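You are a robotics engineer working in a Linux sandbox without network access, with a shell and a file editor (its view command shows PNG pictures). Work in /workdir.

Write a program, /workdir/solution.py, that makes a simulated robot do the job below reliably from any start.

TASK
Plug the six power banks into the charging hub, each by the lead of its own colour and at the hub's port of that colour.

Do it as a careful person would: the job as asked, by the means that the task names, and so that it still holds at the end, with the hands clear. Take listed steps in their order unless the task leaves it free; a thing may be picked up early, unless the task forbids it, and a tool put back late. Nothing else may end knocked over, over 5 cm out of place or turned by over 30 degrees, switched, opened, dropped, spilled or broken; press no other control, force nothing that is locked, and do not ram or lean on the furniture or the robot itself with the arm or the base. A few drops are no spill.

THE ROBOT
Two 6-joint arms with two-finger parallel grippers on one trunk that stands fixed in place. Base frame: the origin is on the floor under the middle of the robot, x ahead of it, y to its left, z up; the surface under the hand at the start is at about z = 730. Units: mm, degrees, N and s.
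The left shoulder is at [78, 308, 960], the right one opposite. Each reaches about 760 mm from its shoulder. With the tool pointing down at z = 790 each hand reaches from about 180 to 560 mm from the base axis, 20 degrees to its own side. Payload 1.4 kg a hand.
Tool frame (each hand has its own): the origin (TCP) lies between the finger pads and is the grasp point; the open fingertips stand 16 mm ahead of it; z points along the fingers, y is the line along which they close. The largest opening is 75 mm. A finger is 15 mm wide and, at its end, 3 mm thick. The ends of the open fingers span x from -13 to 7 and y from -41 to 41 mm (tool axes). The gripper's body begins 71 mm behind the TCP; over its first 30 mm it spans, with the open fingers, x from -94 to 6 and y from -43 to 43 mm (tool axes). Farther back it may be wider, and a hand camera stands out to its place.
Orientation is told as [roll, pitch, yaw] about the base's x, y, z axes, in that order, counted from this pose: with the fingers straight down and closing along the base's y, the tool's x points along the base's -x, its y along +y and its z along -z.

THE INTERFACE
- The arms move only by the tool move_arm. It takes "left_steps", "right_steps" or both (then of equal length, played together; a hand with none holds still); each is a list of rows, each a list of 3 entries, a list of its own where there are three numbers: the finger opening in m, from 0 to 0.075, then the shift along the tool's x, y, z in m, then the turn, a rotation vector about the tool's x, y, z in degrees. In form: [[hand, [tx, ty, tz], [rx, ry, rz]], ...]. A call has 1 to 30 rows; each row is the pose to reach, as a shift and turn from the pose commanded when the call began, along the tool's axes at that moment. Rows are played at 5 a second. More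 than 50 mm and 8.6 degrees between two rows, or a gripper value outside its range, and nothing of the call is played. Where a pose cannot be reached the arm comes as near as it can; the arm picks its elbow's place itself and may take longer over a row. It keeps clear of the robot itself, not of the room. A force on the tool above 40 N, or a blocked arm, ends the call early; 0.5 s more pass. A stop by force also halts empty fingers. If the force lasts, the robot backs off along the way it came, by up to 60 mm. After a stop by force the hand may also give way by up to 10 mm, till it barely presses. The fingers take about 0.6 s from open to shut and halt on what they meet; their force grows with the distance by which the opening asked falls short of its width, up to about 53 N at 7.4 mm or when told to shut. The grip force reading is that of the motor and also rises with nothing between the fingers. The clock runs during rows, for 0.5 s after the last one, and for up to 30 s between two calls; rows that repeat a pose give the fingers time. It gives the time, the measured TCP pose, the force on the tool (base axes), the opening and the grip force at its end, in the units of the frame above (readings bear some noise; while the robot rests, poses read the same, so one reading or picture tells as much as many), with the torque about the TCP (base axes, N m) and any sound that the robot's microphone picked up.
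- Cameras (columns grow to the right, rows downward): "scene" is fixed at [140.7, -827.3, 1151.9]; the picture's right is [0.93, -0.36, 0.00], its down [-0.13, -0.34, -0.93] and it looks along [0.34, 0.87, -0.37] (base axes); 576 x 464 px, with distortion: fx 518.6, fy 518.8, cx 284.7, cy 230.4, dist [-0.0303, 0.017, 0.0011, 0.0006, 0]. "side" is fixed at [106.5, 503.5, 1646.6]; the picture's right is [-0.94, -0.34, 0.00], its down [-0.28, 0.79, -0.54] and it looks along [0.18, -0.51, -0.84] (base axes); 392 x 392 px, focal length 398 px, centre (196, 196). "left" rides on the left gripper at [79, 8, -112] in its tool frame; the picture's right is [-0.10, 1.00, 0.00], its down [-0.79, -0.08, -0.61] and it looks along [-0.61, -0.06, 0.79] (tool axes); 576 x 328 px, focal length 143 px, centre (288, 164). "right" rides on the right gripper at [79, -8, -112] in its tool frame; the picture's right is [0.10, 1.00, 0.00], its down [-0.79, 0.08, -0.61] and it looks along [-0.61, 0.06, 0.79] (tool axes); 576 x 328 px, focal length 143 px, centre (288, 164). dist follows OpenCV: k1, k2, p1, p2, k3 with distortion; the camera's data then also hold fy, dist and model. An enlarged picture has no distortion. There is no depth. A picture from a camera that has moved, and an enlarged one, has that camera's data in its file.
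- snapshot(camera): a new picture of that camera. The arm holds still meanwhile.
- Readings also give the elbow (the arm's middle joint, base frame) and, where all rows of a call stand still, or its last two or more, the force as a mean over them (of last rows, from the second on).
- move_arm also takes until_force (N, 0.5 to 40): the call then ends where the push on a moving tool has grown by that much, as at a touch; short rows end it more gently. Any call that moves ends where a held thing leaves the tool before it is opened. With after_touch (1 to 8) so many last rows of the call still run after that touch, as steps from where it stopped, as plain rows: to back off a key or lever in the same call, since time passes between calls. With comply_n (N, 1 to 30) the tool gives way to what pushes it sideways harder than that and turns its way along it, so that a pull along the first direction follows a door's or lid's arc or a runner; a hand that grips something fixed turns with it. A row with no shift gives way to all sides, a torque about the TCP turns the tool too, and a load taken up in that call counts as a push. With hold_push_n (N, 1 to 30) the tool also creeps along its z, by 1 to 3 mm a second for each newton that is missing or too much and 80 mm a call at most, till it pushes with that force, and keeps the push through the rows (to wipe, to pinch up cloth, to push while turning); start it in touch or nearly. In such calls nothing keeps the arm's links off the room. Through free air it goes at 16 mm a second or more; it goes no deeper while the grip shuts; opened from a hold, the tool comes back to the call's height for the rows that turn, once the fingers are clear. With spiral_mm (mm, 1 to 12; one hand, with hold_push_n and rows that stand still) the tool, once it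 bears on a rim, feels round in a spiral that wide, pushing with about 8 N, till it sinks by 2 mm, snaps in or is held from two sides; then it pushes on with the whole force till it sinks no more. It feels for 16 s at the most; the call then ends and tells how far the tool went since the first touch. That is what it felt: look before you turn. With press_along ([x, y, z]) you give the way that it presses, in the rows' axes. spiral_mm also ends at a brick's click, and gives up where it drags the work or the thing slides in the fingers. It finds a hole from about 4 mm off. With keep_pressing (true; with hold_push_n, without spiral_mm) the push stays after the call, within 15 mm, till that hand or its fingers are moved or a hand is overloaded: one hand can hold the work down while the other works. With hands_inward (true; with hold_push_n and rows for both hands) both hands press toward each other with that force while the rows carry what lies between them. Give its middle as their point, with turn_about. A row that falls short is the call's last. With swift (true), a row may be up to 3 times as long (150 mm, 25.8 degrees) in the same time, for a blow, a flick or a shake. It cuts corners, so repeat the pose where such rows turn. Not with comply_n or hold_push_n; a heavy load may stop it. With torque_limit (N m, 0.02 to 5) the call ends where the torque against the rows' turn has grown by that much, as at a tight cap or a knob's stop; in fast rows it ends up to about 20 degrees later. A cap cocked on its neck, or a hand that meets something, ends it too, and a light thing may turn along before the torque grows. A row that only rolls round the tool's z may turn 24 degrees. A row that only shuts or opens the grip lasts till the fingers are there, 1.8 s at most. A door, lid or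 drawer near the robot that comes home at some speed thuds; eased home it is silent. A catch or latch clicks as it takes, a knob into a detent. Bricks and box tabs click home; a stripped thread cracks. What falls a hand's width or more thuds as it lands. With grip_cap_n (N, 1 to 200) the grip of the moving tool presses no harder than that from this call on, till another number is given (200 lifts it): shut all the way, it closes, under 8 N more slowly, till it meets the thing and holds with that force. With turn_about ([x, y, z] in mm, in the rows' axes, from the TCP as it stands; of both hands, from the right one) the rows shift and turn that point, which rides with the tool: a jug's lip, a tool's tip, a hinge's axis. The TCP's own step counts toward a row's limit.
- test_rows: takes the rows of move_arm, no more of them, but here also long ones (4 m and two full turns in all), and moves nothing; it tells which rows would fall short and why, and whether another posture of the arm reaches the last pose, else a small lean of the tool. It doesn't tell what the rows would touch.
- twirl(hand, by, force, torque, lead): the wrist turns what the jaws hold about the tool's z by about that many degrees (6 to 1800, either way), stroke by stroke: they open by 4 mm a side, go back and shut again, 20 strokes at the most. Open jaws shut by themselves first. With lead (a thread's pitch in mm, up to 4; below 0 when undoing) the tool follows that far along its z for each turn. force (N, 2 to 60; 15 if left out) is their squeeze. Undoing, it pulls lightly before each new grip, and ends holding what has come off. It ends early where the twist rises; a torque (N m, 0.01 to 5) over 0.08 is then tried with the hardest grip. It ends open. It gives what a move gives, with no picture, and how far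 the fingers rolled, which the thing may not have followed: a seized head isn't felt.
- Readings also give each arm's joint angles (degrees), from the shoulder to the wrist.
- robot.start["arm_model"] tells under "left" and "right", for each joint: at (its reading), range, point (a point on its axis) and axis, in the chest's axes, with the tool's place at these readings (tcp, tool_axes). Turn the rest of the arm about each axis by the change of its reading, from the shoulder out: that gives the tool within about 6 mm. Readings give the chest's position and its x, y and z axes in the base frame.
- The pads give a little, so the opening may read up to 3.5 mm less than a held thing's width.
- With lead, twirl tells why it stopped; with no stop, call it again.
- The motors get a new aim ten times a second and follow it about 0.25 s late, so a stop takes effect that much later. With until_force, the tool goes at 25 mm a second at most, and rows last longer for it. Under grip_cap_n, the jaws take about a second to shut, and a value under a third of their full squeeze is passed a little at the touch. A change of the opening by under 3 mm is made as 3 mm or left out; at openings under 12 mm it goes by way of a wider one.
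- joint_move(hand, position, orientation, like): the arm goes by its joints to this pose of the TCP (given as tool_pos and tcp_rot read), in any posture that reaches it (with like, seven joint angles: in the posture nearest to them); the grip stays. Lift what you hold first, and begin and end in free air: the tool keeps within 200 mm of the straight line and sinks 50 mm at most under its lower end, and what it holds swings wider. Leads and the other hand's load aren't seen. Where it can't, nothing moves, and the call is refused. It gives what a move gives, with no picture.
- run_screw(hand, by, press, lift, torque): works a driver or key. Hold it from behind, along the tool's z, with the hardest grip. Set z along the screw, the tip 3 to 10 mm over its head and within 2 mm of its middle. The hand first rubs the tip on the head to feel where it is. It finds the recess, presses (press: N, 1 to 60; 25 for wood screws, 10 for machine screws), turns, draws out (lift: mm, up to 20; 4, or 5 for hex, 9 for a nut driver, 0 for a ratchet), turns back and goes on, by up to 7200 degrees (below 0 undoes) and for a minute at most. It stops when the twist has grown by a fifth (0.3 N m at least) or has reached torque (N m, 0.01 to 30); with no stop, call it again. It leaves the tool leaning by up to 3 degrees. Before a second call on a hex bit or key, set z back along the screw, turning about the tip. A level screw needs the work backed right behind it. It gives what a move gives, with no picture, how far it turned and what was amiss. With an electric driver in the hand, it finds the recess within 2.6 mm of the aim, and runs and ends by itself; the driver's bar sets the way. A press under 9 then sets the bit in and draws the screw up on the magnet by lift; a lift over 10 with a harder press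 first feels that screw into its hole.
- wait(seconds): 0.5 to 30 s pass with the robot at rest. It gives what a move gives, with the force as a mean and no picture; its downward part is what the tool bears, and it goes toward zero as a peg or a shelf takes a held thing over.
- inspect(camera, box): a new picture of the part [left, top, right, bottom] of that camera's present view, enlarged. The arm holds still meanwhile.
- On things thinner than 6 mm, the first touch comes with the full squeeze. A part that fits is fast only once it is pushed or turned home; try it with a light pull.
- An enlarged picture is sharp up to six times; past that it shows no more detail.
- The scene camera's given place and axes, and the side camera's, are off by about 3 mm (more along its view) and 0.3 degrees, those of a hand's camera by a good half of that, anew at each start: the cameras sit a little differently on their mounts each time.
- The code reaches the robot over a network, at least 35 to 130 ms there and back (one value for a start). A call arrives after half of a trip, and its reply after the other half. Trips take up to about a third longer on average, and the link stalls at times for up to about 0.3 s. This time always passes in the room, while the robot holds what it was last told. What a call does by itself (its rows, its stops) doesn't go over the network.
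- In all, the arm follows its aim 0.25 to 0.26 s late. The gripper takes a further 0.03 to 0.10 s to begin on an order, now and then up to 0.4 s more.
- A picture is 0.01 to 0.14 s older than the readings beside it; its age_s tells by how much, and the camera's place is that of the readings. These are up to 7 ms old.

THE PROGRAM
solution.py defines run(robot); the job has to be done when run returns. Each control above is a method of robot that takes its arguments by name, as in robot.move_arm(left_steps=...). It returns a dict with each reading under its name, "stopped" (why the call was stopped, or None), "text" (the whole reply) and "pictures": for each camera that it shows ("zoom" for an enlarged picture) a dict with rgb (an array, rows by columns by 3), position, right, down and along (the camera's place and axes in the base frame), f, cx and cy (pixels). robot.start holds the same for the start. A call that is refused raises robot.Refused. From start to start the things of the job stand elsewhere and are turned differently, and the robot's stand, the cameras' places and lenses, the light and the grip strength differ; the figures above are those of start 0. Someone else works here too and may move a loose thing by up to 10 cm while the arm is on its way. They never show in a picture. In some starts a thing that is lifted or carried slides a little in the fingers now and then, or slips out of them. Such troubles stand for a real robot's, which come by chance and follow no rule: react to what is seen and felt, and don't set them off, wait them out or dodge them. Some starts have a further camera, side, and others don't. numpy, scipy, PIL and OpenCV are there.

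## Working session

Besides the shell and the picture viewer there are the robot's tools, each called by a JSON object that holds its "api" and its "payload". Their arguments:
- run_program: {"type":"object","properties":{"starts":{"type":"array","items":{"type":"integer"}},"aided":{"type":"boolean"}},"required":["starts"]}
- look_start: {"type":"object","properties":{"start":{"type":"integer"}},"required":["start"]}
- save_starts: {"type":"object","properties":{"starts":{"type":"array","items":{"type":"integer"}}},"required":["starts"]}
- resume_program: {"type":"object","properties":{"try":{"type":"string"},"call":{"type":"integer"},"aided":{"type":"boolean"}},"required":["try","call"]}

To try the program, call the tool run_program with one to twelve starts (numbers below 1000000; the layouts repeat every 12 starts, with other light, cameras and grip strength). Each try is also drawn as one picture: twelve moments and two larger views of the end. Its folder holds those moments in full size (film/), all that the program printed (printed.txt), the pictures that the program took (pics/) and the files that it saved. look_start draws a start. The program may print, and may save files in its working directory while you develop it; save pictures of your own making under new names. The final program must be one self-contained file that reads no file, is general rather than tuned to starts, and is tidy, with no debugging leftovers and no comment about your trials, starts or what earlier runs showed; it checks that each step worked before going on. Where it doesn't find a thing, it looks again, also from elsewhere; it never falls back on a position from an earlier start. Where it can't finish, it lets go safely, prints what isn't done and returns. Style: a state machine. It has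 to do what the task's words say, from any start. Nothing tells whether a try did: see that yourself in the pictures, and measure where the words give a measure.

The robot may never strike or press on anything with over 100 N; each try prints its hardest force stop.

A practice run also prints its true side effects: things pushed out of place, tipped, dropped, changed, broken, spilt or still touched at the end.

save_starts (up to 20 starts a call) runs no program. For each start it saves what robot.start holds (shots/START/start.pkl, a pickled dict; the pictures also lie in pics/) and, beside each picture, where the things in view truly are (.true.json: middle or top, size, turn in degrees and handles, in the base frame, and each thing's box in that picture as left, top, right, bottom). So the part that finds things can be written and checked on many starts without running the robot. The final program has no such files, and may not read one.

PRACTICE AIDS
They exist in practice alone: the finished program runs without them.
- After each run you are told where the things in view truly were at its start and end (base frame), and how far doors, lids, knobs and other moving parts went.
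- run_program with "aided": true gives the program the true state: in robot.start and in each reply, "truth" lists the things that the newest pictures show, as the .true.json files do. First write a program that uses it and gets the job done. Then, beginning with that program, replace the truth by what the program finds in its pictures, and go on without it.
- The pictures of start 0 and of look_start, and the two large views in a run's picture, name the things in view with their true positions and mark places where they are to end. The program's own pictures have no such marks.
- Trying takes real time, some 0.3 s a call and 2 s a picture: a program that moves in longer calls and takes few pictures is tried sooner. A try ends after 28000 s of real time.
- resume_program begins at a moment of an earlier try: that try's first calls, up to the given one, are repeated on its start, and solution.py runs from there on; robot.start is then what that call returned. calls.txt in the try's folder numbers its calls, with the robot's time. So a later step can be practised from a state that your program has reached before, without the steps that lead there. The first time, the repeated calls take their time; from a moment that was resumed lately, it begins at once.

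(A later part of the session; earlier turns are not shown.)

```bash
cd /workdir && sed -n 1,450p src/h_job.py
```

```text
# ---------------------------------------------------------------- the job

CARRY_HEIGHT = 60.0
NARROW = 2.0
MOST_SETBACKS = 14  # after so many with one plug, it is left as it is
PATIENCE = 60  # after so many in all, the job is
AWKWARD = 5.0  # the cost of a grasp above which the plug is first tugged into the open
EMPTY = -99.0  # the depth that stands for a port with nothing in it


class End:
    """One end of a lead, with the port that it belongs in.

    plug is how it lies, if that is known, and place is where it last did. side is where it lay of the other end.
    tilts holds the arms that reach its port, each with the tilt of the fingers that it needs.
    shifted holds the arm and the place for each time that it has been laid down.
    views are the latest ones of its port from above, and out is how far they show its bank drawn out of the rack.
    """

    def __init__(self, colour, shape, port):
        self.colour, self.shape, self.port = colour, shape, np.array([0, port, PORT_HEIGHT])
        self.name = f'{COLOURS[colour]} {shape.name} plug'
        self.staged = pose((CARRY_HEIGHT - PORT_HEIGHT) * UP) @ self.at_port(-45)
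        self.plug = self.place = self.partner = None
        self.line, self.under, self.tilts, self.hook, self.side = [], {}, {}, 0, 1
        self.shifted, self.views, self.out = [], [], 0.0
        self.seated = self.pushed = False
        self.setbacks = self.moves = self.misgrips = self.repeats = 0

    def at_port(self, depth):
        """The plug's pose in line with its port, with its tip that far in."""
        return pose(self.port + [depth, 0, 0] - self.shape.tip)

    def port_grasp(self, depth, tilt):
        return Grasp(Plug(self.colour, self.shape, self.at_port(depth)), play=11, tilt=tilt)

    def at_ease(self, places):
        """The yaws that the plug takes at these places while the other end is in its port: away from the lead's bend."""
        apart = places[..., :2] - self.partner.port[:2] + [30, 0]
        sideways = np.arccos(np.minimum(norm(apart, axis=-1) / 400, 1)) * np.sign(apart[..., 1])
        return wrap(yaw_of(apart) - np.degrees(sideways))

    def swung(self, T):
        """How the plug that lies at T will lie once the other end is in its port."""
        if abs(T[1, 3] - self.partner.port[1]) < 70:
            return pose([45, 0, 0]) @ T
        return pose(T[:3, 3], euler(yaw=np.clip(self.at_ease(T[:3, 3]), -80, 80)))

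    def easy_side(self):
        """The side of the other end's port to which the plug can go without being twisted by its cable."""
        if abs(angles(self.plug.T)[2]) < 100:
            return np.sign(self.place[1] - self.partner.port[1])
        turned = turning(self.line)
        return self.side if abs(turned) < 45 else np.sign(turned * (180 - abs(turned)))

    def covered(self):
        """Whether this is a loose lead with another one on it."""
        return not self.partner.seated and bool(self.under or self.partner.under) and self.moves + self.partner.moves < 4

    def outward(self, place):
        """How far a place lies to the side of the middle of this lead's two ports. At the ports it is 1."""
        a, b = self.port[1], self.partner.port[1]
        return abs(2 * place[1] - a - b) / abs(a - b)

    def hampers(self, other):
        """How much it hampers the other plug if this lead goes first: by its bow, on its way, or by lying beneath."""
        if other.place is None:
            return 0
        bow = np.interp(self.outward(other.place), [0, 0.3, 0.9, 1.2], [210, 160, 95, 0])
        harm = np.clip((other.place[0] + bow) / 50 + 0.5, 0, 1) * (0.5 if self.outward(other.port) > 1 else 0.2)
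        if not self.seated and self.place is not None:
            harm += 0.1 * ((self.place[1] - other.place[1]) * (self.port[1] - other.place[1]) < 0)
            harm += np.interp(self.under[other.colour], [0, 45, 56], [0.6, 1, 2]) if other.colour in self.under else 0
        return harm

    def follow(self, plan, ends):
        """Follows the cable from the plug, and finds the last step at which each other lead lies on it.

        hook is the last of these where it would wrap round that lead and drag it along on the way to its port.
        """
        self.line = plan.follow(self.colour, flat(self.plug.T)) if self.plug else []
        covers = plan.covers(self.colour, self.line[:64])
        self.under = {colour: step for step, colour in covers.items()}
        around = {end.colour for end in ends if end.seated and end.outward(self.port) < 1}
        self.hook = max((step for step, colour in covers.items() if colour not in around and 4 < step < 45
                         and norm(self.line[step] - self.port) > 200 and self.moves < 3), default=0)

    def depth_in(self, view):
        """How far the plug is in its port, by where a view from above shows the back of its body; None if it doesn't."""
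        length, width, height = self.shape.half
        u, v, places = cells(self.at_port(self.shape.seated - self.out) @ pose([-length, 0, 0.8 - height]),
                             (-11, 10), (-width - 4, width + 4), 0.25)
        kinds = view.kinds_at(places, [])
        own = kinds == self.colour
        wide = own.sum(1) * 0.25 > width + 3.3
        if wide.sum() < 10:
            return EMPTY if (kinds[(u > 0) & (abs(v) < width)] == BARE).mean() > 0.8 else None
        back = wide.argmax()
        middle = np.median(v[back:back + 16][own[back:back + 16]])
        return self.shape.seated + u[back, 0] - 1.2 if back and abs(middle) < 3 else None

    def depths(self):
        return [depth for view in self.views if (depth := self.depth_in(view)) is not None]

    def votes(self):
        """How many more of its views show the plug home than show it short of that."""
        return sum(1 if depth > self.shape.seated - 1.8 - 0.7 * self.repeats else -1 for depth in self.depths())


class Job:
    """The state machine. Each state is a method that does one step, checks it and returns the next state."""

    def __init__(self, robot):
        self.robot = robot
        self.arms = [Arm(robot, side) for side in ('left', 'right')]
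        self.station = Station(self.arms)
        self.ends = []
        self.arm = self.end = self.plan = self.grasp = self.tug = self.drop = None
        self.held = self.lead = self.seat_view = self.marks = None
        self.setbacks = self.tries = 0
        self.reviewed, self.regripped = True, False

    def run(self):
        state = self.survey
        state = self.__dict__.pop('resumed', state)  #D
        while state and self.setbacks < PATIENCE + 3:
            checkpoint(self, state)  #D
            try:
                state = state()
            except (Trouble, self.robot.Refused, IndexError, ValueError) as trouble:
                print(f'{self.end.name if self.end else state.__name__}: {trouble}')
                dbg('TROUBLE', trouble, '' if isinstance(trouble, Trouble) else traceback.format_exc())  #D
                self.setbacks += 1
                if self.end:
                    self.end.setbacks += 1
                state = self.recover
        self.report()

    def report(self):
        missing = [end.name for end in self.ends if not end.seated]
        if not self.ends:
            print('Not done: the hub and the banks were not found, so nothing is plugged in.')
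        elif missing:
            print('Not done. Not in their ports:', ', '.join(missing))
        else:
            print('All six banks are plugged into the hub.')

    # ---- helpers

    def park(self, arm):
        arm.opening = OPEN
        arm.move(inv(arm.station) @ tool([330, arm.sign * 400, 930], 10), pace=45, rest=0)

    def use(self, arm):
        """Makes this the working arm, with the other one out of its way."""
        for other in self.arms:
            if other is not arm and self.arm is not arm:
                self.park(other)
        self.arm = arm
        return arm

    def nearer_arm(self, y):
        """The arm on whose side that place lies. Near the middle, the working arm will do."""
        side = carry(self.arms[0].station, [0, y, 0])[1]
        return self.arm if self.arm and self.arm.sign * side > -100 else self.arms[int(side < 0)]

    def open_ends(self):
        return [end for end in self.ends if not end.seated and end.setbacks + end.moves / 2 < MOST_SETBACKS]

    def next_ends(self):
        """The open ends of the lead that has been begun, or else all of them."""
        ends = self.open_ends()
        return ([end for end in ends if self.end in (end, end.partner)]
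                or [end for end in ends if end.partner.seated and end.setbacks < 4] or ends)

    def solids(self):
        return FURNITURE + [carry(end.at_port(end.shape.seated), end.shape.bounds) for end in self.ends if end.seated]

    def chart(self, view):
        self.plan = Plan(view, self.solids(), [end.colour for end in self.ends if end.seated], self.plan)
        return self.plan

    def look_down(self, place, tilt=None):
        """Goes to a standpoint over the table, and gives the plan with what shows from there."""
        tilt = np.interp(place[0], [-220, -120, -60, -40], [-15, -3, -3, 12]) if tilt is None else tilt
        arm = self.use(self.nearer_arm(place[1]))
        arm.offsets, arm.opening = arm.usual_offsets, OPEN
        arm.move(arm.within_reach(tool(place, tilt)), pace=45)
        view = arm.look(carry(arm.where(), [0, 0, place[2]]) * [1, 1, 0] - [5, 0, 0], 2)
        arm.register(view, self.station.parts())
        return self.chart(view)

    def assign(self, plan, ends):
        """Gives each of these ends the surest plug of its kind so far. Of two at one place, only the surer counts."""
        for colour in {end.colour for end in ends}:
            for plug, end in product(plan.plugs(colour), ends):
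                if (end.colour, end.shape) == (colour, plug.shape) and (not end.plug or plug.trust > end.plug.trust):
                    end.plug, end.place = plug, plug.T[:3, 3]
        for end in ends:
            twin = end.partner in ends and end.partner.plug
            if end.plug and twin and norm(end.place - end.partner.place) < 10 and end.plug.trust <= twin.trust:
                end.plug = None

    def can_take(self, arm, grasp, T=None, spare=0):
        return (all(arm.reserve(grasp.tool_pose(height, grasp.sweep, T)) >= spare for height in (0, CARRY_HEIGHT))
                and arm.room(grasp.tool_pose(0, grasp.sweep, T), grasp.opening, self.solids()) > 3)

    def can_serve(self, end, T, spare=0):
        """Whether an arm that reaches that end's port could take its plug at the pose T."""
        plug = Plug(end.colour, end.shape, T)
        return any(self.can_take(arm, Grasp(plug, tilt=tilt), spare=spare) for arm, tilt in end.tilts.items())

    def shifts(self, first, poses):
        """How many of a lead's plugs, lying at these poses, would have to be shifted if that end went first."""
        second = first.partner
        return 2 - self.can_serve(first, poses[first]) - self.can_serve(second, second.swung(poses[second]))

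    def hidden_course(self):
        """The course of the lead whose plug doesn't show, starting from the tip at which that plug must be."""
        colour, other = self.end.colour, self.end.partner
        line = self.plan.follow(colour, flat(other.plug.T)) if other.plug and not other.seated else []
        line = line if len(line) > 70 else self.plan.course(colour)
        if len(line) < 20:
            raise Trouble('its lead does not show')
        tips = line[[0, -1]]
        if other.seated or other.plug:
            likely = norm(tips - (other.port if other.seated else other.place), axis=1)
        else:
            likely = astray(tips) + self.plan.at(tips, self.plan.crowding(colour))
        return line if likely[0] > likely[1] else line[::-1]

    def berths(self, hoist):
        """That hoist, to places that leave the lead's plugs in the open and easy to serve."""
        end, crowding = self.end, self.plan.crowding(self.end.colour)
        costs = {}
        for x, y, yaw in product(range(-330, -229, 20), range(-280, 281, 20), range(-60, 61, 15)):
            places = carry(pose([x, y, 0], euler(yaw=yaw)), np.r_[hoist.plugs - [20, 0, 0], hoist.plugs + [5, 0, 0]])
            costs[x, y, yaw] = (self.plan.at(places, crowding).sum() / 2 + astray(places).max() / 6 + abs(yaw) / 30
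                                + abs(y - hoist.spot[1, 3]) / 150)
        for x, y, yaw in sorted(costs, key=costs.get)[:80]:
            berth = pose([x, y, 0], euler(yaw=yaw))
            poses = {each: berth @ pose(at + each.shape.half * UP) for each, at in zip((end, end.partner), hoist.plugs)}
            cost = hoist.cost + costs[x, y, yaw] + 1.5 * min(self.shifts(first, poses) for first in poses)
            for turned in EITHER_WAY:
                yield Hoist(hoist.spot @ turned, hoist.bend, hoist.plugs, hoist.covered, cost, berth)

    def ways_to_take(self):
        """The grasps that are not too awkward, each with its arm, best first. The arms take turns at shifting a plug."""
        end, chance = self.end, np.random.default_rng(self.setbacks)
        costs = {(grasp, arm): grasp.cost() + end.misgrips * (1.5 + chance.random())
                 for arm in self.arms for grasp in grasps(end.plug, end.tilts.get(arm, TILTS[0]))}

        def rank(way):
            grasp, arm = way
            detour = 2 * (arm not in end.tilts) + 1.5 * sum(arm is other for other, _ in end.shifted)
            return costs[way] + detour * (not (grasp.firm and arm in end.tilts)) + 0.01 * (arm is not self.arm)

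        return ((grasp, arm) for grasp, arm in sorted(costs, key=rank)
                if costs[grasp, arm] < AWKWARD + min(end.moves, 4) + 2 * end.partner.seated and self.can_take(arm, grasp))

    def ways_to_free(self):
        """The ways to get the plug into the open, best first. A loose lead is hoisted if it can be, else tugged."""
        end, chance = self.end, np.random.default_rng(self.setbacks)

        def rank(way):
            return way.cost + min(end.setbacks, 3) * chance.random()

        def reached(hoist):
            return any(arm.reserve(hoist.tool_pose(70, hoist.spot @ turned)) >= 0
                       for arm, turned in product(self.arms, EITHER_WAY))

        if not end.partner.seated and end.moves < 6:
            lifts = [hoist for hoist in hoists(self.plan, end.colour, end.line) if hoist.cost < 8 and reached(hoist)]
            for hoist in sorted(lifts, key=rank)[:5]:
                yield from sorted(self.berths(hoist), key=rank)
        yield from sorted((tug for tug in tugs(self.plan, end)[:600] if tug.cost < 8 or not end.hook), key=rank)

    def can_follow(self, arm, tug):
        path = [tug.tool_pose(70), tug.tool_pose(0)] + tug.path(arm)
        return (all(arm.reserve(T) >= 0 and arm.room(T, tug.OPENING, self.solids()) > 3 for T in path[:2] + path[:1:-1])
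                and self.use(arm).can_go(*path))

    def way_down(self, settled):
        """A pose near that one in which the working arm can lay the plug down, or None."""
        arm, grasp = self.arm, self.grasp
        for off in (0, -20, 20, -40, 40):
            place = settled @ pose(axes=euler(yaw=off))
            halfway = between(grasp.tool_pose(CARRY_HEIGHT), grasp.tool_pose(CARRY_HEIGHT, T=place), 0.5)
            if self.can_take(arm, grasp, place) and arm.reserve(halfway) >= 0:
                return place
        return None

    def free_place(self, askew=False):
        """A level pose for the plug on a new and clear part of the table, where a serving arm can take it again.

        A plug lies flat only while its cable is at ease. So a loose lead is drawn along behind it, and the end of a
        plugged one stays on its side of the other end, unless it is askew: then it goes back to where it first lay.
        Near the other end it is apt to spring farther round, and should be within reach even so.
        """
        end = self.end
        x, y = np.mgrid[-236:-64:12, -280:281:14].reshape(2, -1)
        places, start, anchor = np.stack([x, y], 1), self.grasp.plug.T[:2, 3], end.partner.port[:2]
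        if end.partner.seated:
            side, easy, span = end.side if askew else end.easy_side(), end.at_ease(places), norm(places - anchor, axis=1)
            strain = np.clip(6 - (y - anchor[1]) * side / 12, 0, 10) + np.maximum(span - 330, 0) / 20
            spring = np.interp(span, [270, 310], [28, 6]) * np.sign(y - anchor[1])
        else:
            bend = end.line[:55][-1, :2]
            easy, spring = yaw_of(places - bend), 0 * x
            strain = np.maximum(norm(start - bend) - 15 - norm(places - bend, axis=1), 0) / 15
            if end.partner.plug:
                strain += np.maximum(35 - KDTree(np.linspace(end.partner.place[:2], bend)).query(places)[0], 0) / 6
        crowding, ahead = self.plan.crowding(end.colour), heading(easy)[:, :2]
        costs = (self.plan.at(places, crowding) + self.plan.at(places + 20 * ahead, crowding) / 2 + strain
                 + norm(places - start, axis=1) / 120
                 + sum(np.clip(3 - norm(places - tried[:2], axis=1) / 25, 0, 2) for _, tried in end.shifted))
        least, found = np.inf, None
        for i in sorted(np.flatnonzero(self.arm.spans(places)), key=costs.item)[:250]:
            settled = pose([*places[i], end.shape.half[2]], euler(yaw=easy[i]))
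            if costs[i] < least and self.can_serve(end, settled, spare=4):
                cost = costs[i] + 3 * (not self.can_serve(end, settled @ pose(axes=euler(yaw=spring[i]))))
                if cost < least and (place := self.way_down(settled)) is not None:
                    least, found = cost, place
        return found

    def any_place(self, askew=False):
        """A free place for the plug, or else the one that it came from."""
        place, plug = self.free_place(askew), self.grasp.plug
        return pose(plug.shape.half * UP) @ flat(plug.T) if place is None else place

    def travel(self, goal):
        """Carries the plug to a tool pose, in an arch that keeps its lead off the others."""
        start = self.arm.where()
        rise = pose(np.clip(norm(goal[:2, 3] - start[:2, 3]) / 2 - 20, 0, 90) * UP)
        self.arm.move(*[self.arm.within_reach(rise @ between(start, goal, share)) for share in (0.25, 0.85)], goal, pace=25)
        self.check_grip()

    def holding(self):
        return self.arm.opening == 0 and self.arm.gap > 6

    def holding_flat(self):
        """Whether the fingers are shut on the plug's two sides, and on nothing else."""
        return -2.5 < self.arm.gap - self.grasp.width < 0.3

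    def check_grip(self):
        if not self.holding():
            raise Trouble('it is no longer in the fingers')

    def measure_lying(self, steady):
        """Measures the plug under the fingers, and gives where they are from their spot.

        It is tried as it was last seen, then as raised or rolled by a cable, then as shifted.
        """
        plug = self.grasp.plug
        expected, view = plug.T, self.arm.look(plug.T[:3, 3], 5)
        ray = plug.plan.view.T[:3, 3] - expected[:3, 3]
        raised = np.outer((0, 6, 12), ray / ray[2] @ expected[:3, :3])
        guesses = [([(0, 0, 0), (4, 0, 0), (-4, 0, 0)], [0], [0], 0.25)] * steady + [
            ([(0, 0, 0), (0, 0, 3)], (0, 9)), (raised, (0, 10), (-40, 0, 40, 90)), (raised, [-24]),
            (product(range(-16, 17, 8), range(-12, 13, 6), [0]),)]
        share, best = 0, expected
        for guess in guesses:
            if share < 0.72:
                plug.T = expected
                share, best = max((share, best), (plug.search(view, *guess), plug.T), key=lambda found: found[0])
        plug.T = best
        error = carry(inv(self.grasp.frame()), self.arm.fingertips())
        dbg('  lying %.2f' % share, plug.T[:3, 3] - expected[:3, 3], plug.T[2, 3].round(1), angles(plug.T), 'corner', error, mark(view, plug))  #D
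        if share < SHOWN or not -10 < plug.T[2, 3] < 30:
            raise Trouble('it is not where it was seen')
        return error

    def measure_held(self, shifts, pitches):
        """Finds how the plug sits in the fingers, by the picture that was taken for this."""
        view, hand = self.seat_view
        plug = Plug(self.end.colour, self.end.shape, hand @ self.held, lying=False)
        share = plug.search(view, shifts, pitches)
        change = inv(hand @ self.held) @ plug.T  #D
        self.held = inv(hand) @ plug.T
        dbg('  held %.2f' % share, change[:3, 3], angles(change), 'gap', self.arm.gap, 'seat', self.seat(), mark(view, plug))  #D
        return share >= SHOWN

    def seat(self):  #D
        off = Grasp(Plug(self.end.colour, self.end.shape, pose()), tilt=self.grasp.tilt).tool_pose(0) @ self.held  #D
        return np.r_[off[:3, 3], angles(off)]  #D
  #D
    def sits_well(self):
        """Whether the plug sits square in the fingers, and far enough ahead of them to go home."""
        end = self.end
        off = Grasp(Plug(end.colour, end.shape, pose()), tilt=self.grasp.tilt).tool_pose(0) @ self.held
        finger = carry(end.at_port(end.shape.seated) @ inv(self.held), fingers(self.arm.gap)[0])
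        return (self.holding_flat() and off[0, 3] < 8 and (abs(angles(off)) < [8, 17, 8]).all()
                and finger[finger[:, 2] < 50, 0].max() < 1)

    def sight_port(self):
        """Looks at the port, and settles the marks by which it is found: the hub, and the banks where they are now."""
        arm, end = self.arm, self.end
        view = arm.look(end.port - [0, 0, 5], 3)
        arm.register(view, self.station.parts(), (3, 1.5, 0.7), least=35)
        self.marks = self.station.parts({other.colour: self.station.drawn_out([view], other.colour) for other in self.ends
                                         if other.shape is SMALL and other.pushed and 0 < norm(other.port - end.port) < 100})
        shown = arm.register(view, self.marks, (2, 1, 0.6), least=35)
        dbg('  sighted', shown, '#%d' % view.n)  #D
        return shown

    def tip_offset(self):
        """Looks at the port, and gives where the held plug's tip is from its mouth."""
        arm = self.arm
        self.check_grip()
        view = arm.look(self.end.port - [0, 0, 5], 3)
        ok = arm.register(view, self.marks, (2, 1, 0.6), least=35)
        offset = carry(arm.where() @ self.held, self.end.shape.tip) - self.end.port
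        dbg('  tip', offset, mark(view, Plug(self.end.colour, self.end.shape, arm.where() @ self.held)), '' if ok else 'UNREG')  #D
        return offset

    def depth(self):
        """How far the held plug's tip is past the line of the ports."""
        return carry(self.arm.where() @ self.held, self.end.shape.tip)[0]

    def joints_at(self, depth):
        """The joint angles that put the held plug in line with its port, with its tip that far in."""
        return self.arm.joints(self.end.at_port(depth) @ inv(self.held))

    def touch(self, depths, force):
        """Draws the tip back, and brings it up to the port through these depths, in the end with a light force."""
        arm = self.arm
        sway = np.eye(6)[0] * np.sign(self.joints_at(-12) - self.joints_at(0)) * 0.7
        aims = [self.joints_at(depth) + self.lead + sway * np.clip(-depth / 4 - 2, 0, 1) for depth in depths]
        push = arm.lead_for([1, 0, 0], self.end.port)
        arm.play([arm.chain.forward(q) for q in aims + [aims[-1] + push * each for each in force]])

    def press(self, depth, force):
        """Aims the tip at that depth, and lets a force along the port rise and fall again.

        The force points a little down, which keeps a bank in its rack.
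        """
        q, lead = self.joints_at(depth) + self.lead, self.arm.lead_for([force, 0, -0.13 * max(force, 0)], self.end.port)
        shares = (0.15, 0.3, 0.45, 0.6, 0.7, 0.8, 0.9, 1, 1, 0.8, 0.6, 0.4, 0.2, 0.1, 0.1)
        self.arm.play([self.arm.chain.forward(q + lead * share) for share in shares], may_stall=True)

    # ---- states

    def survey(self):
        """Finds the hub, calibrates both arms by it, and finds the banks."""
        station = self.station
        for y, x in ((-20, 400), (-140, 400), (80, 400), (-80, 330), (40, 330), (-260, 380)):
            if station.hub_colours is None:
                arm = self.use(self.arms[1])
```

```bash
cd /workdir && sed -n 451,900p src/h_job.py
```

```text
                arm.move(arm.within_reach(inv(arm.station) @ tool([x, y, 900], 30)))
                station.sight(arm, arm.look(carry(inv(arm.station), [x + 140, y, 750]), 1.6))
        if station.hub_colours is None:
            raise Trouble('the hub does not show')
        higher = 15 * self.setbacks
        for arm in self.arms[::-1]:
            self.use(arm)
            seen = 0
            for x, y, z, tilt, yaw in ((-70, 60, 120, 35, 0), (-90, 20, 90, 40, 15), (-90, 200, 130, 25, -20)):
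                arm.move(arm.within_reach(tool([x, arm.sign * y, z + higher], tilt, arm.sign * yaw)))
                seen += station.sight(arm, arm.look([0, 0, 25], 2))
            if seen < 2:
                raise Trouble(f'the hub does not show from the {arm.side}')
            for y in (200, 240):
                arm.move(arm.within_reach(tool([-90, arm.sign * y, 130 + higher], 30)))
                view = arm.look([0, arm.sign * 160, 30], 2)
                arm.register(view, hub_parts(station.hub_colours))
                station.sight_banks(view)
                if sum(arm.sign * port > 0 for port in station.bank_ports.values()) == 3:
                    break
        if len(station.bank_ports) < len(COLOURS):
            raise Trouble('not all banks show')
        for port, colour in zip(HUB_PORTS, station.hub_colours):
            pair = End(colour, LARGE, port), End(colour, SMALL, station.bank_ports[colour])
            pair[0].partner, pair[1].partner = pair[::-1]
            self.ends += pair
        for end, arm, tilt in product(self.ends, self.arms, TILTS[::-1]):
            if arm.reserve(end.port_grasp(end.shape.seated, tilt).tool_pose(0), bend=38) >= 0:
                end.tilts[arm] = tilt
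        return self.scan

    def scan(self):
        """Looks over the table for the plugs that come next, and from more standpoints while no lead shows both."""
        self.held = self.plan = None
        if any('pop' in arm.sounds for arm in self.arms):
            return self.review
        sought, side = self.next_ends(), self.arm.sign
        standpoints = [(np.clip(end.place[0] + 10, -200, -80), end.place[1], 170)
                       for end in sought if end.place is not None and len(sought) < 3]
        standpoints += [(x, side * y, z) for x, z, ys in ((-120, 170, (200, 50, -50, -200)), (-230, 170, (-200, 0, 200)),
                                                         (-40, 130, (290, 140, 20, -100, -290))) for y in ys]
        for end in sought:
            end.plug = None
        for count, place in enumerate(standpoints):
            whole = [end.plug and (end.partner.plug or end.partner not in sought) for end in sought]
            if any(whole) if count > 6 else all(whole) and len(sought) < 3:
                break
            self.assign(self.look_down(place), sought)
        for end in sought:
            end.follow(self.plan, self.ends)
            if end.partner in sought and len(end.line) > 75:
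                end.side = np.sign(turning(end.line))
                end.partner.side = -end.side
        return self.choose

    def choose(self):
        """Picks the lead to go on with, so that none ends up under many others, and the end of it that goes first.

        An end that is hard to get at goes first, while the lead can still be tugged freely. Otherwise the large plug
        does, as the hub bears a pull better than a bank, unless that would strand or bury the small one.
        """
        sought = self.next_ends()
        if not sought:
            return self.finish if self.reviewed else self.review
        trouble = {end: min(grasp.cost() for grasp in grasps(end.plug)) if end.plug else 4 * AWKWARD for end in sought}
        leads = {end.colour: [each for each in sought if each.colour == end.colour] for end in sought}
        harm = np.zeros((len(COLOURS), len(COLOURS)))
        for end, other in product(self.ends, sought):
            harm[end.colour, other.colour] += end.colour != other.colour and end.hampers(other)
        done = [colour for colour in range(len(COLOURS)) if colour not in leads]

        def cost(order):
            return (sum(harm[done + list(order[:i]), colour].sum() ** 2 for i, colour in enumerate(order))
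                    + sum(min(trouble[end], 4) / 20 + 2 * max(end.setbacks - 2, 0) for end in leads[order[0]]))

        order = min(permutations(leads), key=cost)
        dbg('choose', ''.join(COLOURS[c][0] for c in order), ' '.join('%s%s(%s):%.1f%s' % (COLOURS[e.colour][0], e.shape.name[0].upper(), '%d,%d,%d' % (*e.plug.T[:2, 3], angles(e.plug.T)[2]) if e.plug else '-', trouble[e], ''.join(COLOURS[c][0] + str(n) for c, n in e.under.items())) for e in sought))  #D
        poses = {end: end.plug.T for end in leads[order[0]] if end.plug}
        self.end = end = max(leads[order[0]], key=lambda end: (
            max(trouble[end], AWKWARD), len(poses) == 2 and -self.shifts(end, poses),
            not (end.partner.plug and abs(end.partner.place[1] - end.port[1]) < 40), end.shape is LARGE))
        if end.plug and end.covered():
            return self.trace
        if end.plug:
            return self.study
        return self.scan if len(leads) > 1 else self.review if end.pushed and not self.reviewed else self.trace

    def study(self):
        """Looks closely at the plug, and settles which arm takes it, how, and where to."""
        end = self.end
        x, y = end.plug.T[:2, 3]
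        self.look_down([min(x + 50, -30), y, 130], np.interp(x, [-120, -50], [-3, 12]))
        view = self.arm.look(end.plug.T[:3, 3] - 25 * end.plug.T[:3, 0], 3.5)
        near = [plug for plug in self.chart(view).plugs(end.colour) if plug.shape is end.shape]
        if not near:
            dbg('  lost', mark(view, end.plug))  #D
            end.plug, end.misgrips = None, end.misgrips + 1
            if end.misgrips > 1:
                return self.trace
            raise Trouble('it is not where it was seen')
        end.plug, end.place = near[0], near[0].T[:3, 3]
        dbg('  study', end.plug.T[:3, 3], angles(end.plug.T), '%.2f' % end.plug.trust, mark(view, end.plug))  #D
        end.follow(self.plan, self.ends)
        if end.hook or end.covered():
            dbg('  hooked', end.hook)  #D
            return self.trace
        barren = set()
        for grasp, arm in self.ways_to_take():
            manner = arm, grasp.tilt, grasp.spot[0, 0] > 0
            if manner in barren:
                continue
            if arm not in end.tilts:
                for place in (-220, y / 3, 170), (-100, y / 3, 170):
                    self.look_down(place)
            if self.use(arm).can_go(*(grasp.tool_pose(height, grasp.sweep) for height in (90, 0))):
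                self.grasp, direct = grasp, grasp.firm and arm in end.tilts
                self.drop = None if direct else self.free_place()
                if direct or self.drop is not None:
                    dbg('  grasp', arm.side, 'firm' if grasp.firm else (grasp.spot[:2, 3], angles(grasp.spot)[2].round()), 'tilt %d' % grasp.tilt, 'play %d sweep %d cost %.1f snag %d shove %d' % (grasp.opening - grasp.width + .1, grasp.sweep, grasp.cost(), grasp.snag(), grasp.shove()), '' if self.drop is None else 'drop %s %d' % (self.drop[:2, 3], angles(self.drop)[2]))  #D
                    return self.hover
                barren.add(manner)
        dbg('  awkward %.1f' % min(grasp.cost() for grasp in grasps(end.plug)), len(barren))  #D
        return self.trace

    def trace(self):
        """Looks at the whole lead of a plug that is hidden or hard to get at, and settles how to tug it into the open."""
        end = self.end
        for y in [end.place[1]] if end.plug else self.arm.sign * np.array([170, -170, 0]):
            self.look_down([-220, y, 170])
            self.look_down([-90, y, 170])
        end.follow(self.plan, self.ends)
        covered = end.covered()
        end.moves += 1
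        if len(end.line) < 20:
            end.line, end.hook = self.hidden_course(), 0
        end.place = end.line[0]
        LOG[self.plan.view.n].update(line=end.line, plan=self.plan.kind)  #D
        for tug in self.ways_to_free():
            for arm in sorted(self.arms, key=lambda arm: arm is not self.nearer_arm(tug.spot[1, 3])):
                if self.can_follow(arm, tug):
                    self.tug = tug
                    dbg('  tug' if tug.way is not None else '  hoist', arm.side, end.line[0, :2], tug.spot[:2, 3], tug.way[:2] if tug.way is not None else tug.berth[:2, 3], 'cost %.1f hook %d' % (tug.cost, end.hook), tug.landing[:2], '' if tug.way is not None else 'hang %d yaw %d>%d spot %d' % (tug.plugs[0, 0], angles(tug.bend)[2], angles(tug.berth)[2], angles(tug.spot)[2]), '#%d' % self.plan.view.n)  #D
                    return self.pinch
        if not (end.hook or covered):
            raise Trouble('no hand can get at it')
        end.moves += 2
        return self.study

    def pinch(self):
        """Finds the cable from just above, and pinches it."""
        arm, tug = self.arm, self.tug
        arm.offsets, arm.opening = arm.usual_offsets, tug.OPENING
        arm.move(tug.tool_pose(90), tug.tool_pose(45))
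        self.lead = 0.8 * (arm.joints(tug.tool_pose(45)) - arm.q)
        strands = Plan(arm.look(tug.spot[:3, 3], 3), self.solids()).strands(self.end.colour)
        off = [carry(inv(strand), tug.spot[:3, 3]) for strand in strands]
        if not any(norm(each) < 18 for each in off):
            raise Trouble('its cable is not where it was seen')
        nearest = np.argmin([norm(each) + 15 * abs(strand[:3, 1] @ tug.spot[:3, 0]) for each, strand in zip(off, strands)])
        tug.spot = pose(carry(strands[nearest], off[nearest] * [1, 0, 0]), tug.spot[:3, :3])
        arm.move(tug.tool_pose(20), lead=self.lead, pace=10)
        self.lead = self.lead + 0.7 * (arm.joints(tug.tool_pose(20)) - arm.q)
        arm.move(tug.tool_pose(-4), lead=self.lead, pace=6)
        arm.grip(0, 5 * tug.SQUEEZE)
        arm.grip(0, tug.SQUEEZE)
        dbg('  pinch', arm.gap, off[nearest], carry(inv(tug.spot), arm.fingertips()))  #D
        if not 0.4 < arm.gap < 5:
            raise Trouble(f'the fingers shut to {arm.gap:.0f} mm on its cable')
        return self.pull

    def pull(self):
        """Pulls the cable along its way, and lets go of it. The light grip slips before a caught lead is torn out."""
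        arm, tug = self.arm, self.tug
        *path, above = tug.path(arm)
        arm.move(*path, lead=self.lead, pace=12)
        slipped = arm.gap < 0.4
        dbg('  pulled', arm.gap)  #D
        arm.grip(tug.OPENING)
        arm.move(above, pace=25, rest=0)
        if slipped:
            raise Trouble('its cable slipped out of the fingers')
        self.end.misgrips, self.end.place = 0, tug.landing
        if isinstance(tug, Hoist):
            self.end.partner.place = tug.landing
        return self.scan

    def hover(self):
        """Brings the fingers over the plug, and measures its place from there."""
        arm, grasp = self.arm, self.grasp
        self.end.misgrips += 1
        arm.offsets, arm.opening = arm.usual_offsets, NARROW
        arm.move(grasp.tool_pose(90, grasp.sweep), grasp.tool_pose(48, grasp.sweep))
        self.lead = 0.8 * (arm.joints(grasp.tool_pose(48, grasp.sweep)) - arm.q)
        arm.register(arm.look(carry(arm.where(), [0, 0, 30]), 2), self.station.parts())
        self.measure_lying(steady=False)
        return self.descend

    def descend(self):
        """Lowers the fingers round the plug. They open only just above it, so that no cable gets between them."""
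        arm, grasp = self.arm, self.grasp
        above = grasp.tool_pose(14, grasp.sweep)
        for attempt in range(4):
            arm.move(*[grasp.tool_pose(30, grasp.sweep)] * (attempt > 0), above, lead=self.lead, pace=8)
            self.lead = self.lead + 0.7 * (arm.joints(above) - arm.q)
            error = carry(inv(grasp.frame()), arm.fingertips()) - [grasp.sweep, 0, 14]
            dbg('  err', error)  #D
            if (abs(error[:2]) < [3, (grasp.opening - grasp.width) / 6]).all():
                break
        arm.grip(grasp.opening)
        if grasp.sweep:
            arm.move(grasp.tool_pose(0, grasp.sweep), grasp.tool_pose(0, -3), lead=self.lead, pace=5, rest=0)
        arm.move(grasp.tool_pose(-2), lead=self.lead, pace=4)
        return self.take

    def take(self):
        """Makes sure that the plug lies between the fingers, and shuts them. One that is caught askew is only shifted."""
        arm, grasp, plug = self.arm, self.grasp, self.grasp.plug
        ahead, height = 0, -2
        for attempt in range(5):
            error = self.measure_lying(steady=True)
            if abs(error[1]) > (grasp.opening - grasp.width) / 2 + 2.5:
                raise Trouble('a finger came down on it')
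            if attempt == 4 or (abs(error[0]) < 3 and error[2] < 3):
                break
            clear = grasp.tool_pose(5 + attempt, ahead)
            ahead, height = np.clip(ahead - 0.8 * error[0], -14, 14), height - np.clip(error[2] - 1.5, 0, 3)
            arm.move(clear, grasp.tool_pose(5 + attempt, ahead), grasp.tool_pose(height, ahead), lead=self.lead, pace=4)
        off = inv(grasp.frame()) @ arm.where()
        arm.grip(0)
        dbg('  gap', arm.gap, carry(inv(grasp.frame()), arm.fingertips()))  #D
        if not self.holding_flat():
            arm.look(plug.T[:3, 3], 4)  #D
            if not 6 < arm.gap < grasp.width + 3.5 * (grasp.clutter() < 1.5):
                raise Trouble(f'the fingers shut to {arm.gap:.0f} mm on it')
            self.drop = self.any_place(askew=True)
        self.end.misgrips, self.tries, self.regripped = 0, 0, False
        squared = pose(off[:3, 3] * [1, 0, 1], tool((0, 0, 0), np.degrees(np.arcsin(off[0, 2])))[:3, :3])
        self.held = inv(grasp.frame() @ squared) @ pose(plug.T[:3, 3], euler(0, *angles(plug.T)[1:]))
        return self.lift

    def lift(self):
        """Draws the plug out from under other cables, and raises it."""
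        arm, grasp = self.arm, self.grasp
        back = pose(-grasp.snag() * flat(grasp.plug.T)[:3, 0])
        if grasp.snag():
            arm.move(back @ grasp.tool_pose(4), pace=10, rest=0)
        arm.move(back @ grasp.tool_pose(CARRY_HEIGHT), pace=15, rest=0)
        self.check_grip()
        return self.offer if self.drop is None else self.shift

    def shift(self):
        """Lays the plug on its free place, drawing its cable straight behind it.

        One that changes sides is first swung out wide, to undo the loop. One that is turned far comes in from high up,
        so that the bend falls behind it. One that is held on edge is tipped.
        """
        arm, grasp, end = self.arm, self.grasp, self.end
        sides = np.sign(np.array([grasp.plug.T[1, 3], self.drop[1, 3]]) - end.partner.port[1])
        height = np.interp(abs(angles(inv(self.drop) @ flat(grasp.plug.T))[2]), [30, 90], [40, 190])
        grasp.plug.T = self.drop
        if end.partner.seated and sides[0] != sides[1]:
< truncated lines 262-268 >
... pace=15, rest=0)
        arm.move(down, pace=6)
        arm.grip(grasp.width + 14)
        arm.move(pose(30 * UP) @ down, grasp.tool_pose(90), rest=0)
        end.moves, end.place = end.moves + 1, self.drop[:3, 3]
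        end.shifted.append((arm, end.place))
        return self.scan

    def offer(self):
        """Measures the held plug before a port of another colour, and brings it in front of its own.

        An earlier push may have drawn its bank out of the rack. So it then comes in level, which slides that back.
        """
        arm, end = self.arm, self.end
        ports = np.array([other.port[1] - end.port[1] for other in self.ends if other is not end])
        aside = ports[(abs(ports) - 0.35 * arm.sign * ports).argmin()]
        self.travel(pose([0, aside, 0]) @ end.staged @ inv(self.held))
        registered = arm.register(arm.look(end.port + [0, aside / 2, 0], 2.2), self.station.parts())
        self.seat_view = arm.look((arm.where() @ self.held)[:3, 3], 6), arm.where()
        if not (self.measure_held([(0, 0, rise) for rise in (-3, 0, 3)], (-16, -8, 0, 8, 16)) and self.sits_well()):
            dbg('  BAD SEAT')  #D
            self.drop = self.any_place()
            return self.shift
        arm.move(end.staged @ inv(self.held), pace=15, rest=0)
        depths = (-58, 0, 0, -22) if end.pushed and end.shape is SMALL else (-22,)
        arm.move(*[pose(3 * UP) @ end.at_port(depth) @ inv(self.held) for depth in depths], pace=10)
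        if not (self.sight_port() or registered):
            return self.withdraw
        self.lead = np.zeros(6)
        self.touch((-16, -12, -10, -8, -6, -6), ())
        self.lead = self.joints_at(-6) - arm.q
        arm.register(arm.look(end.port, 2.6), self.marks, (3, 1.5, 0.7), least=45)
        return self.align

    def align(self):
        """Touches the port with the tip again and again, each time aiming off by the last error.

        The touches also tell how far the plug is from the camera. A tip that stays put in spite of a new aim is
        already held by the port's mouth.
        """
        arm, end = self.arm, self.end
        aside = np.array([(0, 0, 0), (0, 0, 0), (0, 0, 0.9), (0, 0, -0.9)][self.tries])
        last = last_lead = None
        for touch in range(10):
            self.touch((-12, -12, -10, -8, -6, -4, -2, 0, 2), (1, 1) if touch else (3, 3, 1, 1))
            error = self.tip_offset() - aside
            if error[0] < -8:
                raise Trouble('something is in the way of its port')
            if abs(error[1:]).max() > 8:
                break
            if last is not None and norm(error - last) < 0.35 and abs(error[1:]).max() < 3.5:
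                self.lead = last_lead
                dbg('  go stuck', error)  #D
                return self.push
            ray = end.port - (arm.where() @ arm.mount)[:3, 3]
            nearer = -ray / ray[0] * (error[0] - 0.5) * (0.4 if touch and abs(error[0]) < 1.5 else 0.9)
            self.held = inv(arm.where()) @ pose(nearer) @ arm.where() @ self.held
            if norm(nearer) > 1.5:
                self.measure_held([(0, 0, 0)], [0])
            last, last_lead = carry(arm.where() @ self.held, end.shape.tip) - end.port - aside, self.lead
            if abs(last[1:]).max() < 0.9 + 0.07 * touch and (touch == 0 or error[0] < 1.8):
                dbg('  go', last)  #D
                return self.push
            self.lead = self.lead + 0.6 * (arm.joints(pose(-last * [0, 1, 1]) @ arm.where()) - arm.q)
        return self.withdraw

    def push(self):
        """Pushes the plug till it snaps home, and once more if it stays short of the stop.

        One that is far in without a snap is let go of and looked at. Any other is drawn out.
        """
        arm, end = self.arm, self.end
        end.pushed, self.reviewed = True, False
        arm.sounds.discard('snap')
        for _ in range(2):
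            self.press(2, end.shape.force)
            end.seated = 'snap' in arm.sounds
            depth = self.tip_offset()[0]
            dbg('  F', end.shape.force)  #D
            if not 2 < depth < end.shape.seated - 0.3:
                break
        if end.seated or self.regripped or depth > end.shape.seated - 2.5:
            return self.release
        self.press(-10, -14 if depth > 2 else -5)
        return self.withdraw

    def withdraw(self):
        """Takes the plug back from its port, to offer it again. An arm that has to stretch soon leaves it to the other."""
        arm, end = self.arm, self.end
        arm.move(end.at_port(-25) @ inv(self.held), end.staged @ inv(self.held), pace=10, rest=0)
        self.tries += 1
        stretched = end.tilts[arm] > min(end.tilts.values())
        if self.tries < (2 if stretched else 4):
            return self.offer
        if stretched:
            del end.tilts[arm]
        raise Trouble('it does not go into its port')

    def release(self):
        """Takes the load off the plug in its port, and lets go of it."""
        arm, end = self.arm, self.end
        arm.move(end.at_port(self.depth()) @ inv(self.held), lead=self.lead, rest=1)
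        arm.grip(2 * end.shape.half[1] + 10)
        arm.move(pose([0, 0, 25]) @ arm.where(), pose([-10, 0, 70]) @ arm.where(), pace=18, rest=0)
        return self.scan if end.seated else self.review

    def review(self):
        """Looks at the ports, more often where a plug doesn't seem home, and goes back to such a plug."""
        self.end = self.drop = self.held = None
        ends = sorted((end for end in self.ends if end.pushed), key=lambda end: -self.arm.sign * end.port[1])
        for end in ends:
            end.views, end.out = [], 0.0
        for end in ends:
            for y in end.port[1] + np.array([-15, 15, 0, -8, 8]):
                if -3 < end.votes() < 2:
                    self.look_down([-30, y, 130], -3)
                    view = self.arm.look([-25, y, PORT_HEIGHT], 3)
                    for other in ends:
                        other.views += [view] * bool(abs(other.port[1] - y) < 95)
            if end.shape is SMALL and end.votes() < 2:
                end.out = self.station.drawn_out(end.views, end.colour)
        dbg('review', ' '.join(COLOURS[e.colour][0] + e.shape.name[0].upper() + str(np.array(e.depths()) - e.shape.seated) + 'OUT%d' % e.out * bool(e.out) for e in ends))  #D
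        self.reviewed = True
        for arm in self.arms:
            arm.sounds.clear()
        for end in ends:
            end.seated = end.votes() > (-3 if end.seated else 1)
        for end in ends:
            amiss = end.out > 8 and end.repeats < 2 if end.seated else end in self.open_ends()
            if amiss and (depth := np.median(end.depths() or [EMPTY])) > -3:
                end.repeats, end.moves = end.repeats + 1, end.moves + 1
                self.end, self.grasp, self.reviewed = end, end.port_grasp(depth - end.out, TILTS[0]), False
                self.use(max(self.arms, key=lambda arm: arm.reserve(self.grasp.tool_pose(0))))
                return self.regrip
        return self.scan

    def regrip(self):
        """Takes hold of a plug that is in its port but not home, and slides its bank back if that has come out."""
        arm, grasp = self.arm, self.grasp
        arm.offsets, arm.opening, self.lead, self.tries = arm.usual_offsets, grasp.opening, np.zeros(6), 0
        arm.move(grasp.tool_pose(70), grasp.tool_pose(35))
        self.marks = self.station.parts()
        if not arm.register(arm.look(self.end.port, 2.4), self.marks, least=40):
            raise Trouble('its port does not show')
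        for height in (24, 16, 0):
            arm.move(grasp.tool_pose(height), lead=self.lead, pace=5)
            self.lead = self.lead + 0.7 * (arm.joints(grasp.tool_pose(height)) - arm.q)
        arm.grip(0)
        dbg('  gap', arm.gap, carry(inv(grasp.frame()), arm.fingertips()))  #D
        if not self.holding_flat():
            raise Trouble(f'the fingers shut to {arm.gap:.0f} mm on it')
        self.held, self.regripped = inv(arm.where()) @ grasp.plug.T, True
        if self.end.out:
            arm.move(pose([self.end.out, 0, 0]) @ grasp.tool_pose(0), lead=self.lead, pace=5)
        return self.push

    def recover(self):
        """Gets clear. A plug that was on its way to its port is laid on a free place; any other is let go of."""
        arm = self.arm
        carried = self.end and self.held is not None and not (self.end.seated or self.regripped) and self.holding()
        if carried and arm.fingertips()[2] > 12 and self.depth() < 1.5:
            back = pose([min(-90 - arm.fingertips()[0], 0), 0, 0]) @ arm.where()
            if self.drop is None:
                self.drop = self.any_place()
                arm.move(back, pose([0, 0, CARRY_HEIGHT - arm.fingertips()[2]]) @ back, pace=10, rest=0)
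                return self.shift
            arm.move(back, pose([0, 0, 5 - arm.fingertips()[2]]) @ back, pace=10)
        self.end = None
        arm.grip(min(arm.gap + 12, OPEN))
        arm.move(pose([0, 0, max(110 - arm.where()[2, 3], 0)]) @ arm.where(), pace=20, rest=0)
        if self.setbacks >= (PATIENCE if self.ends else 8):
            return self.finish
        return self.scan if self.ends else self.survey

    def finish(self):
        for arm in self.arms:
            self.park(arm)


def run(robot):
    Job(robot).run()
```

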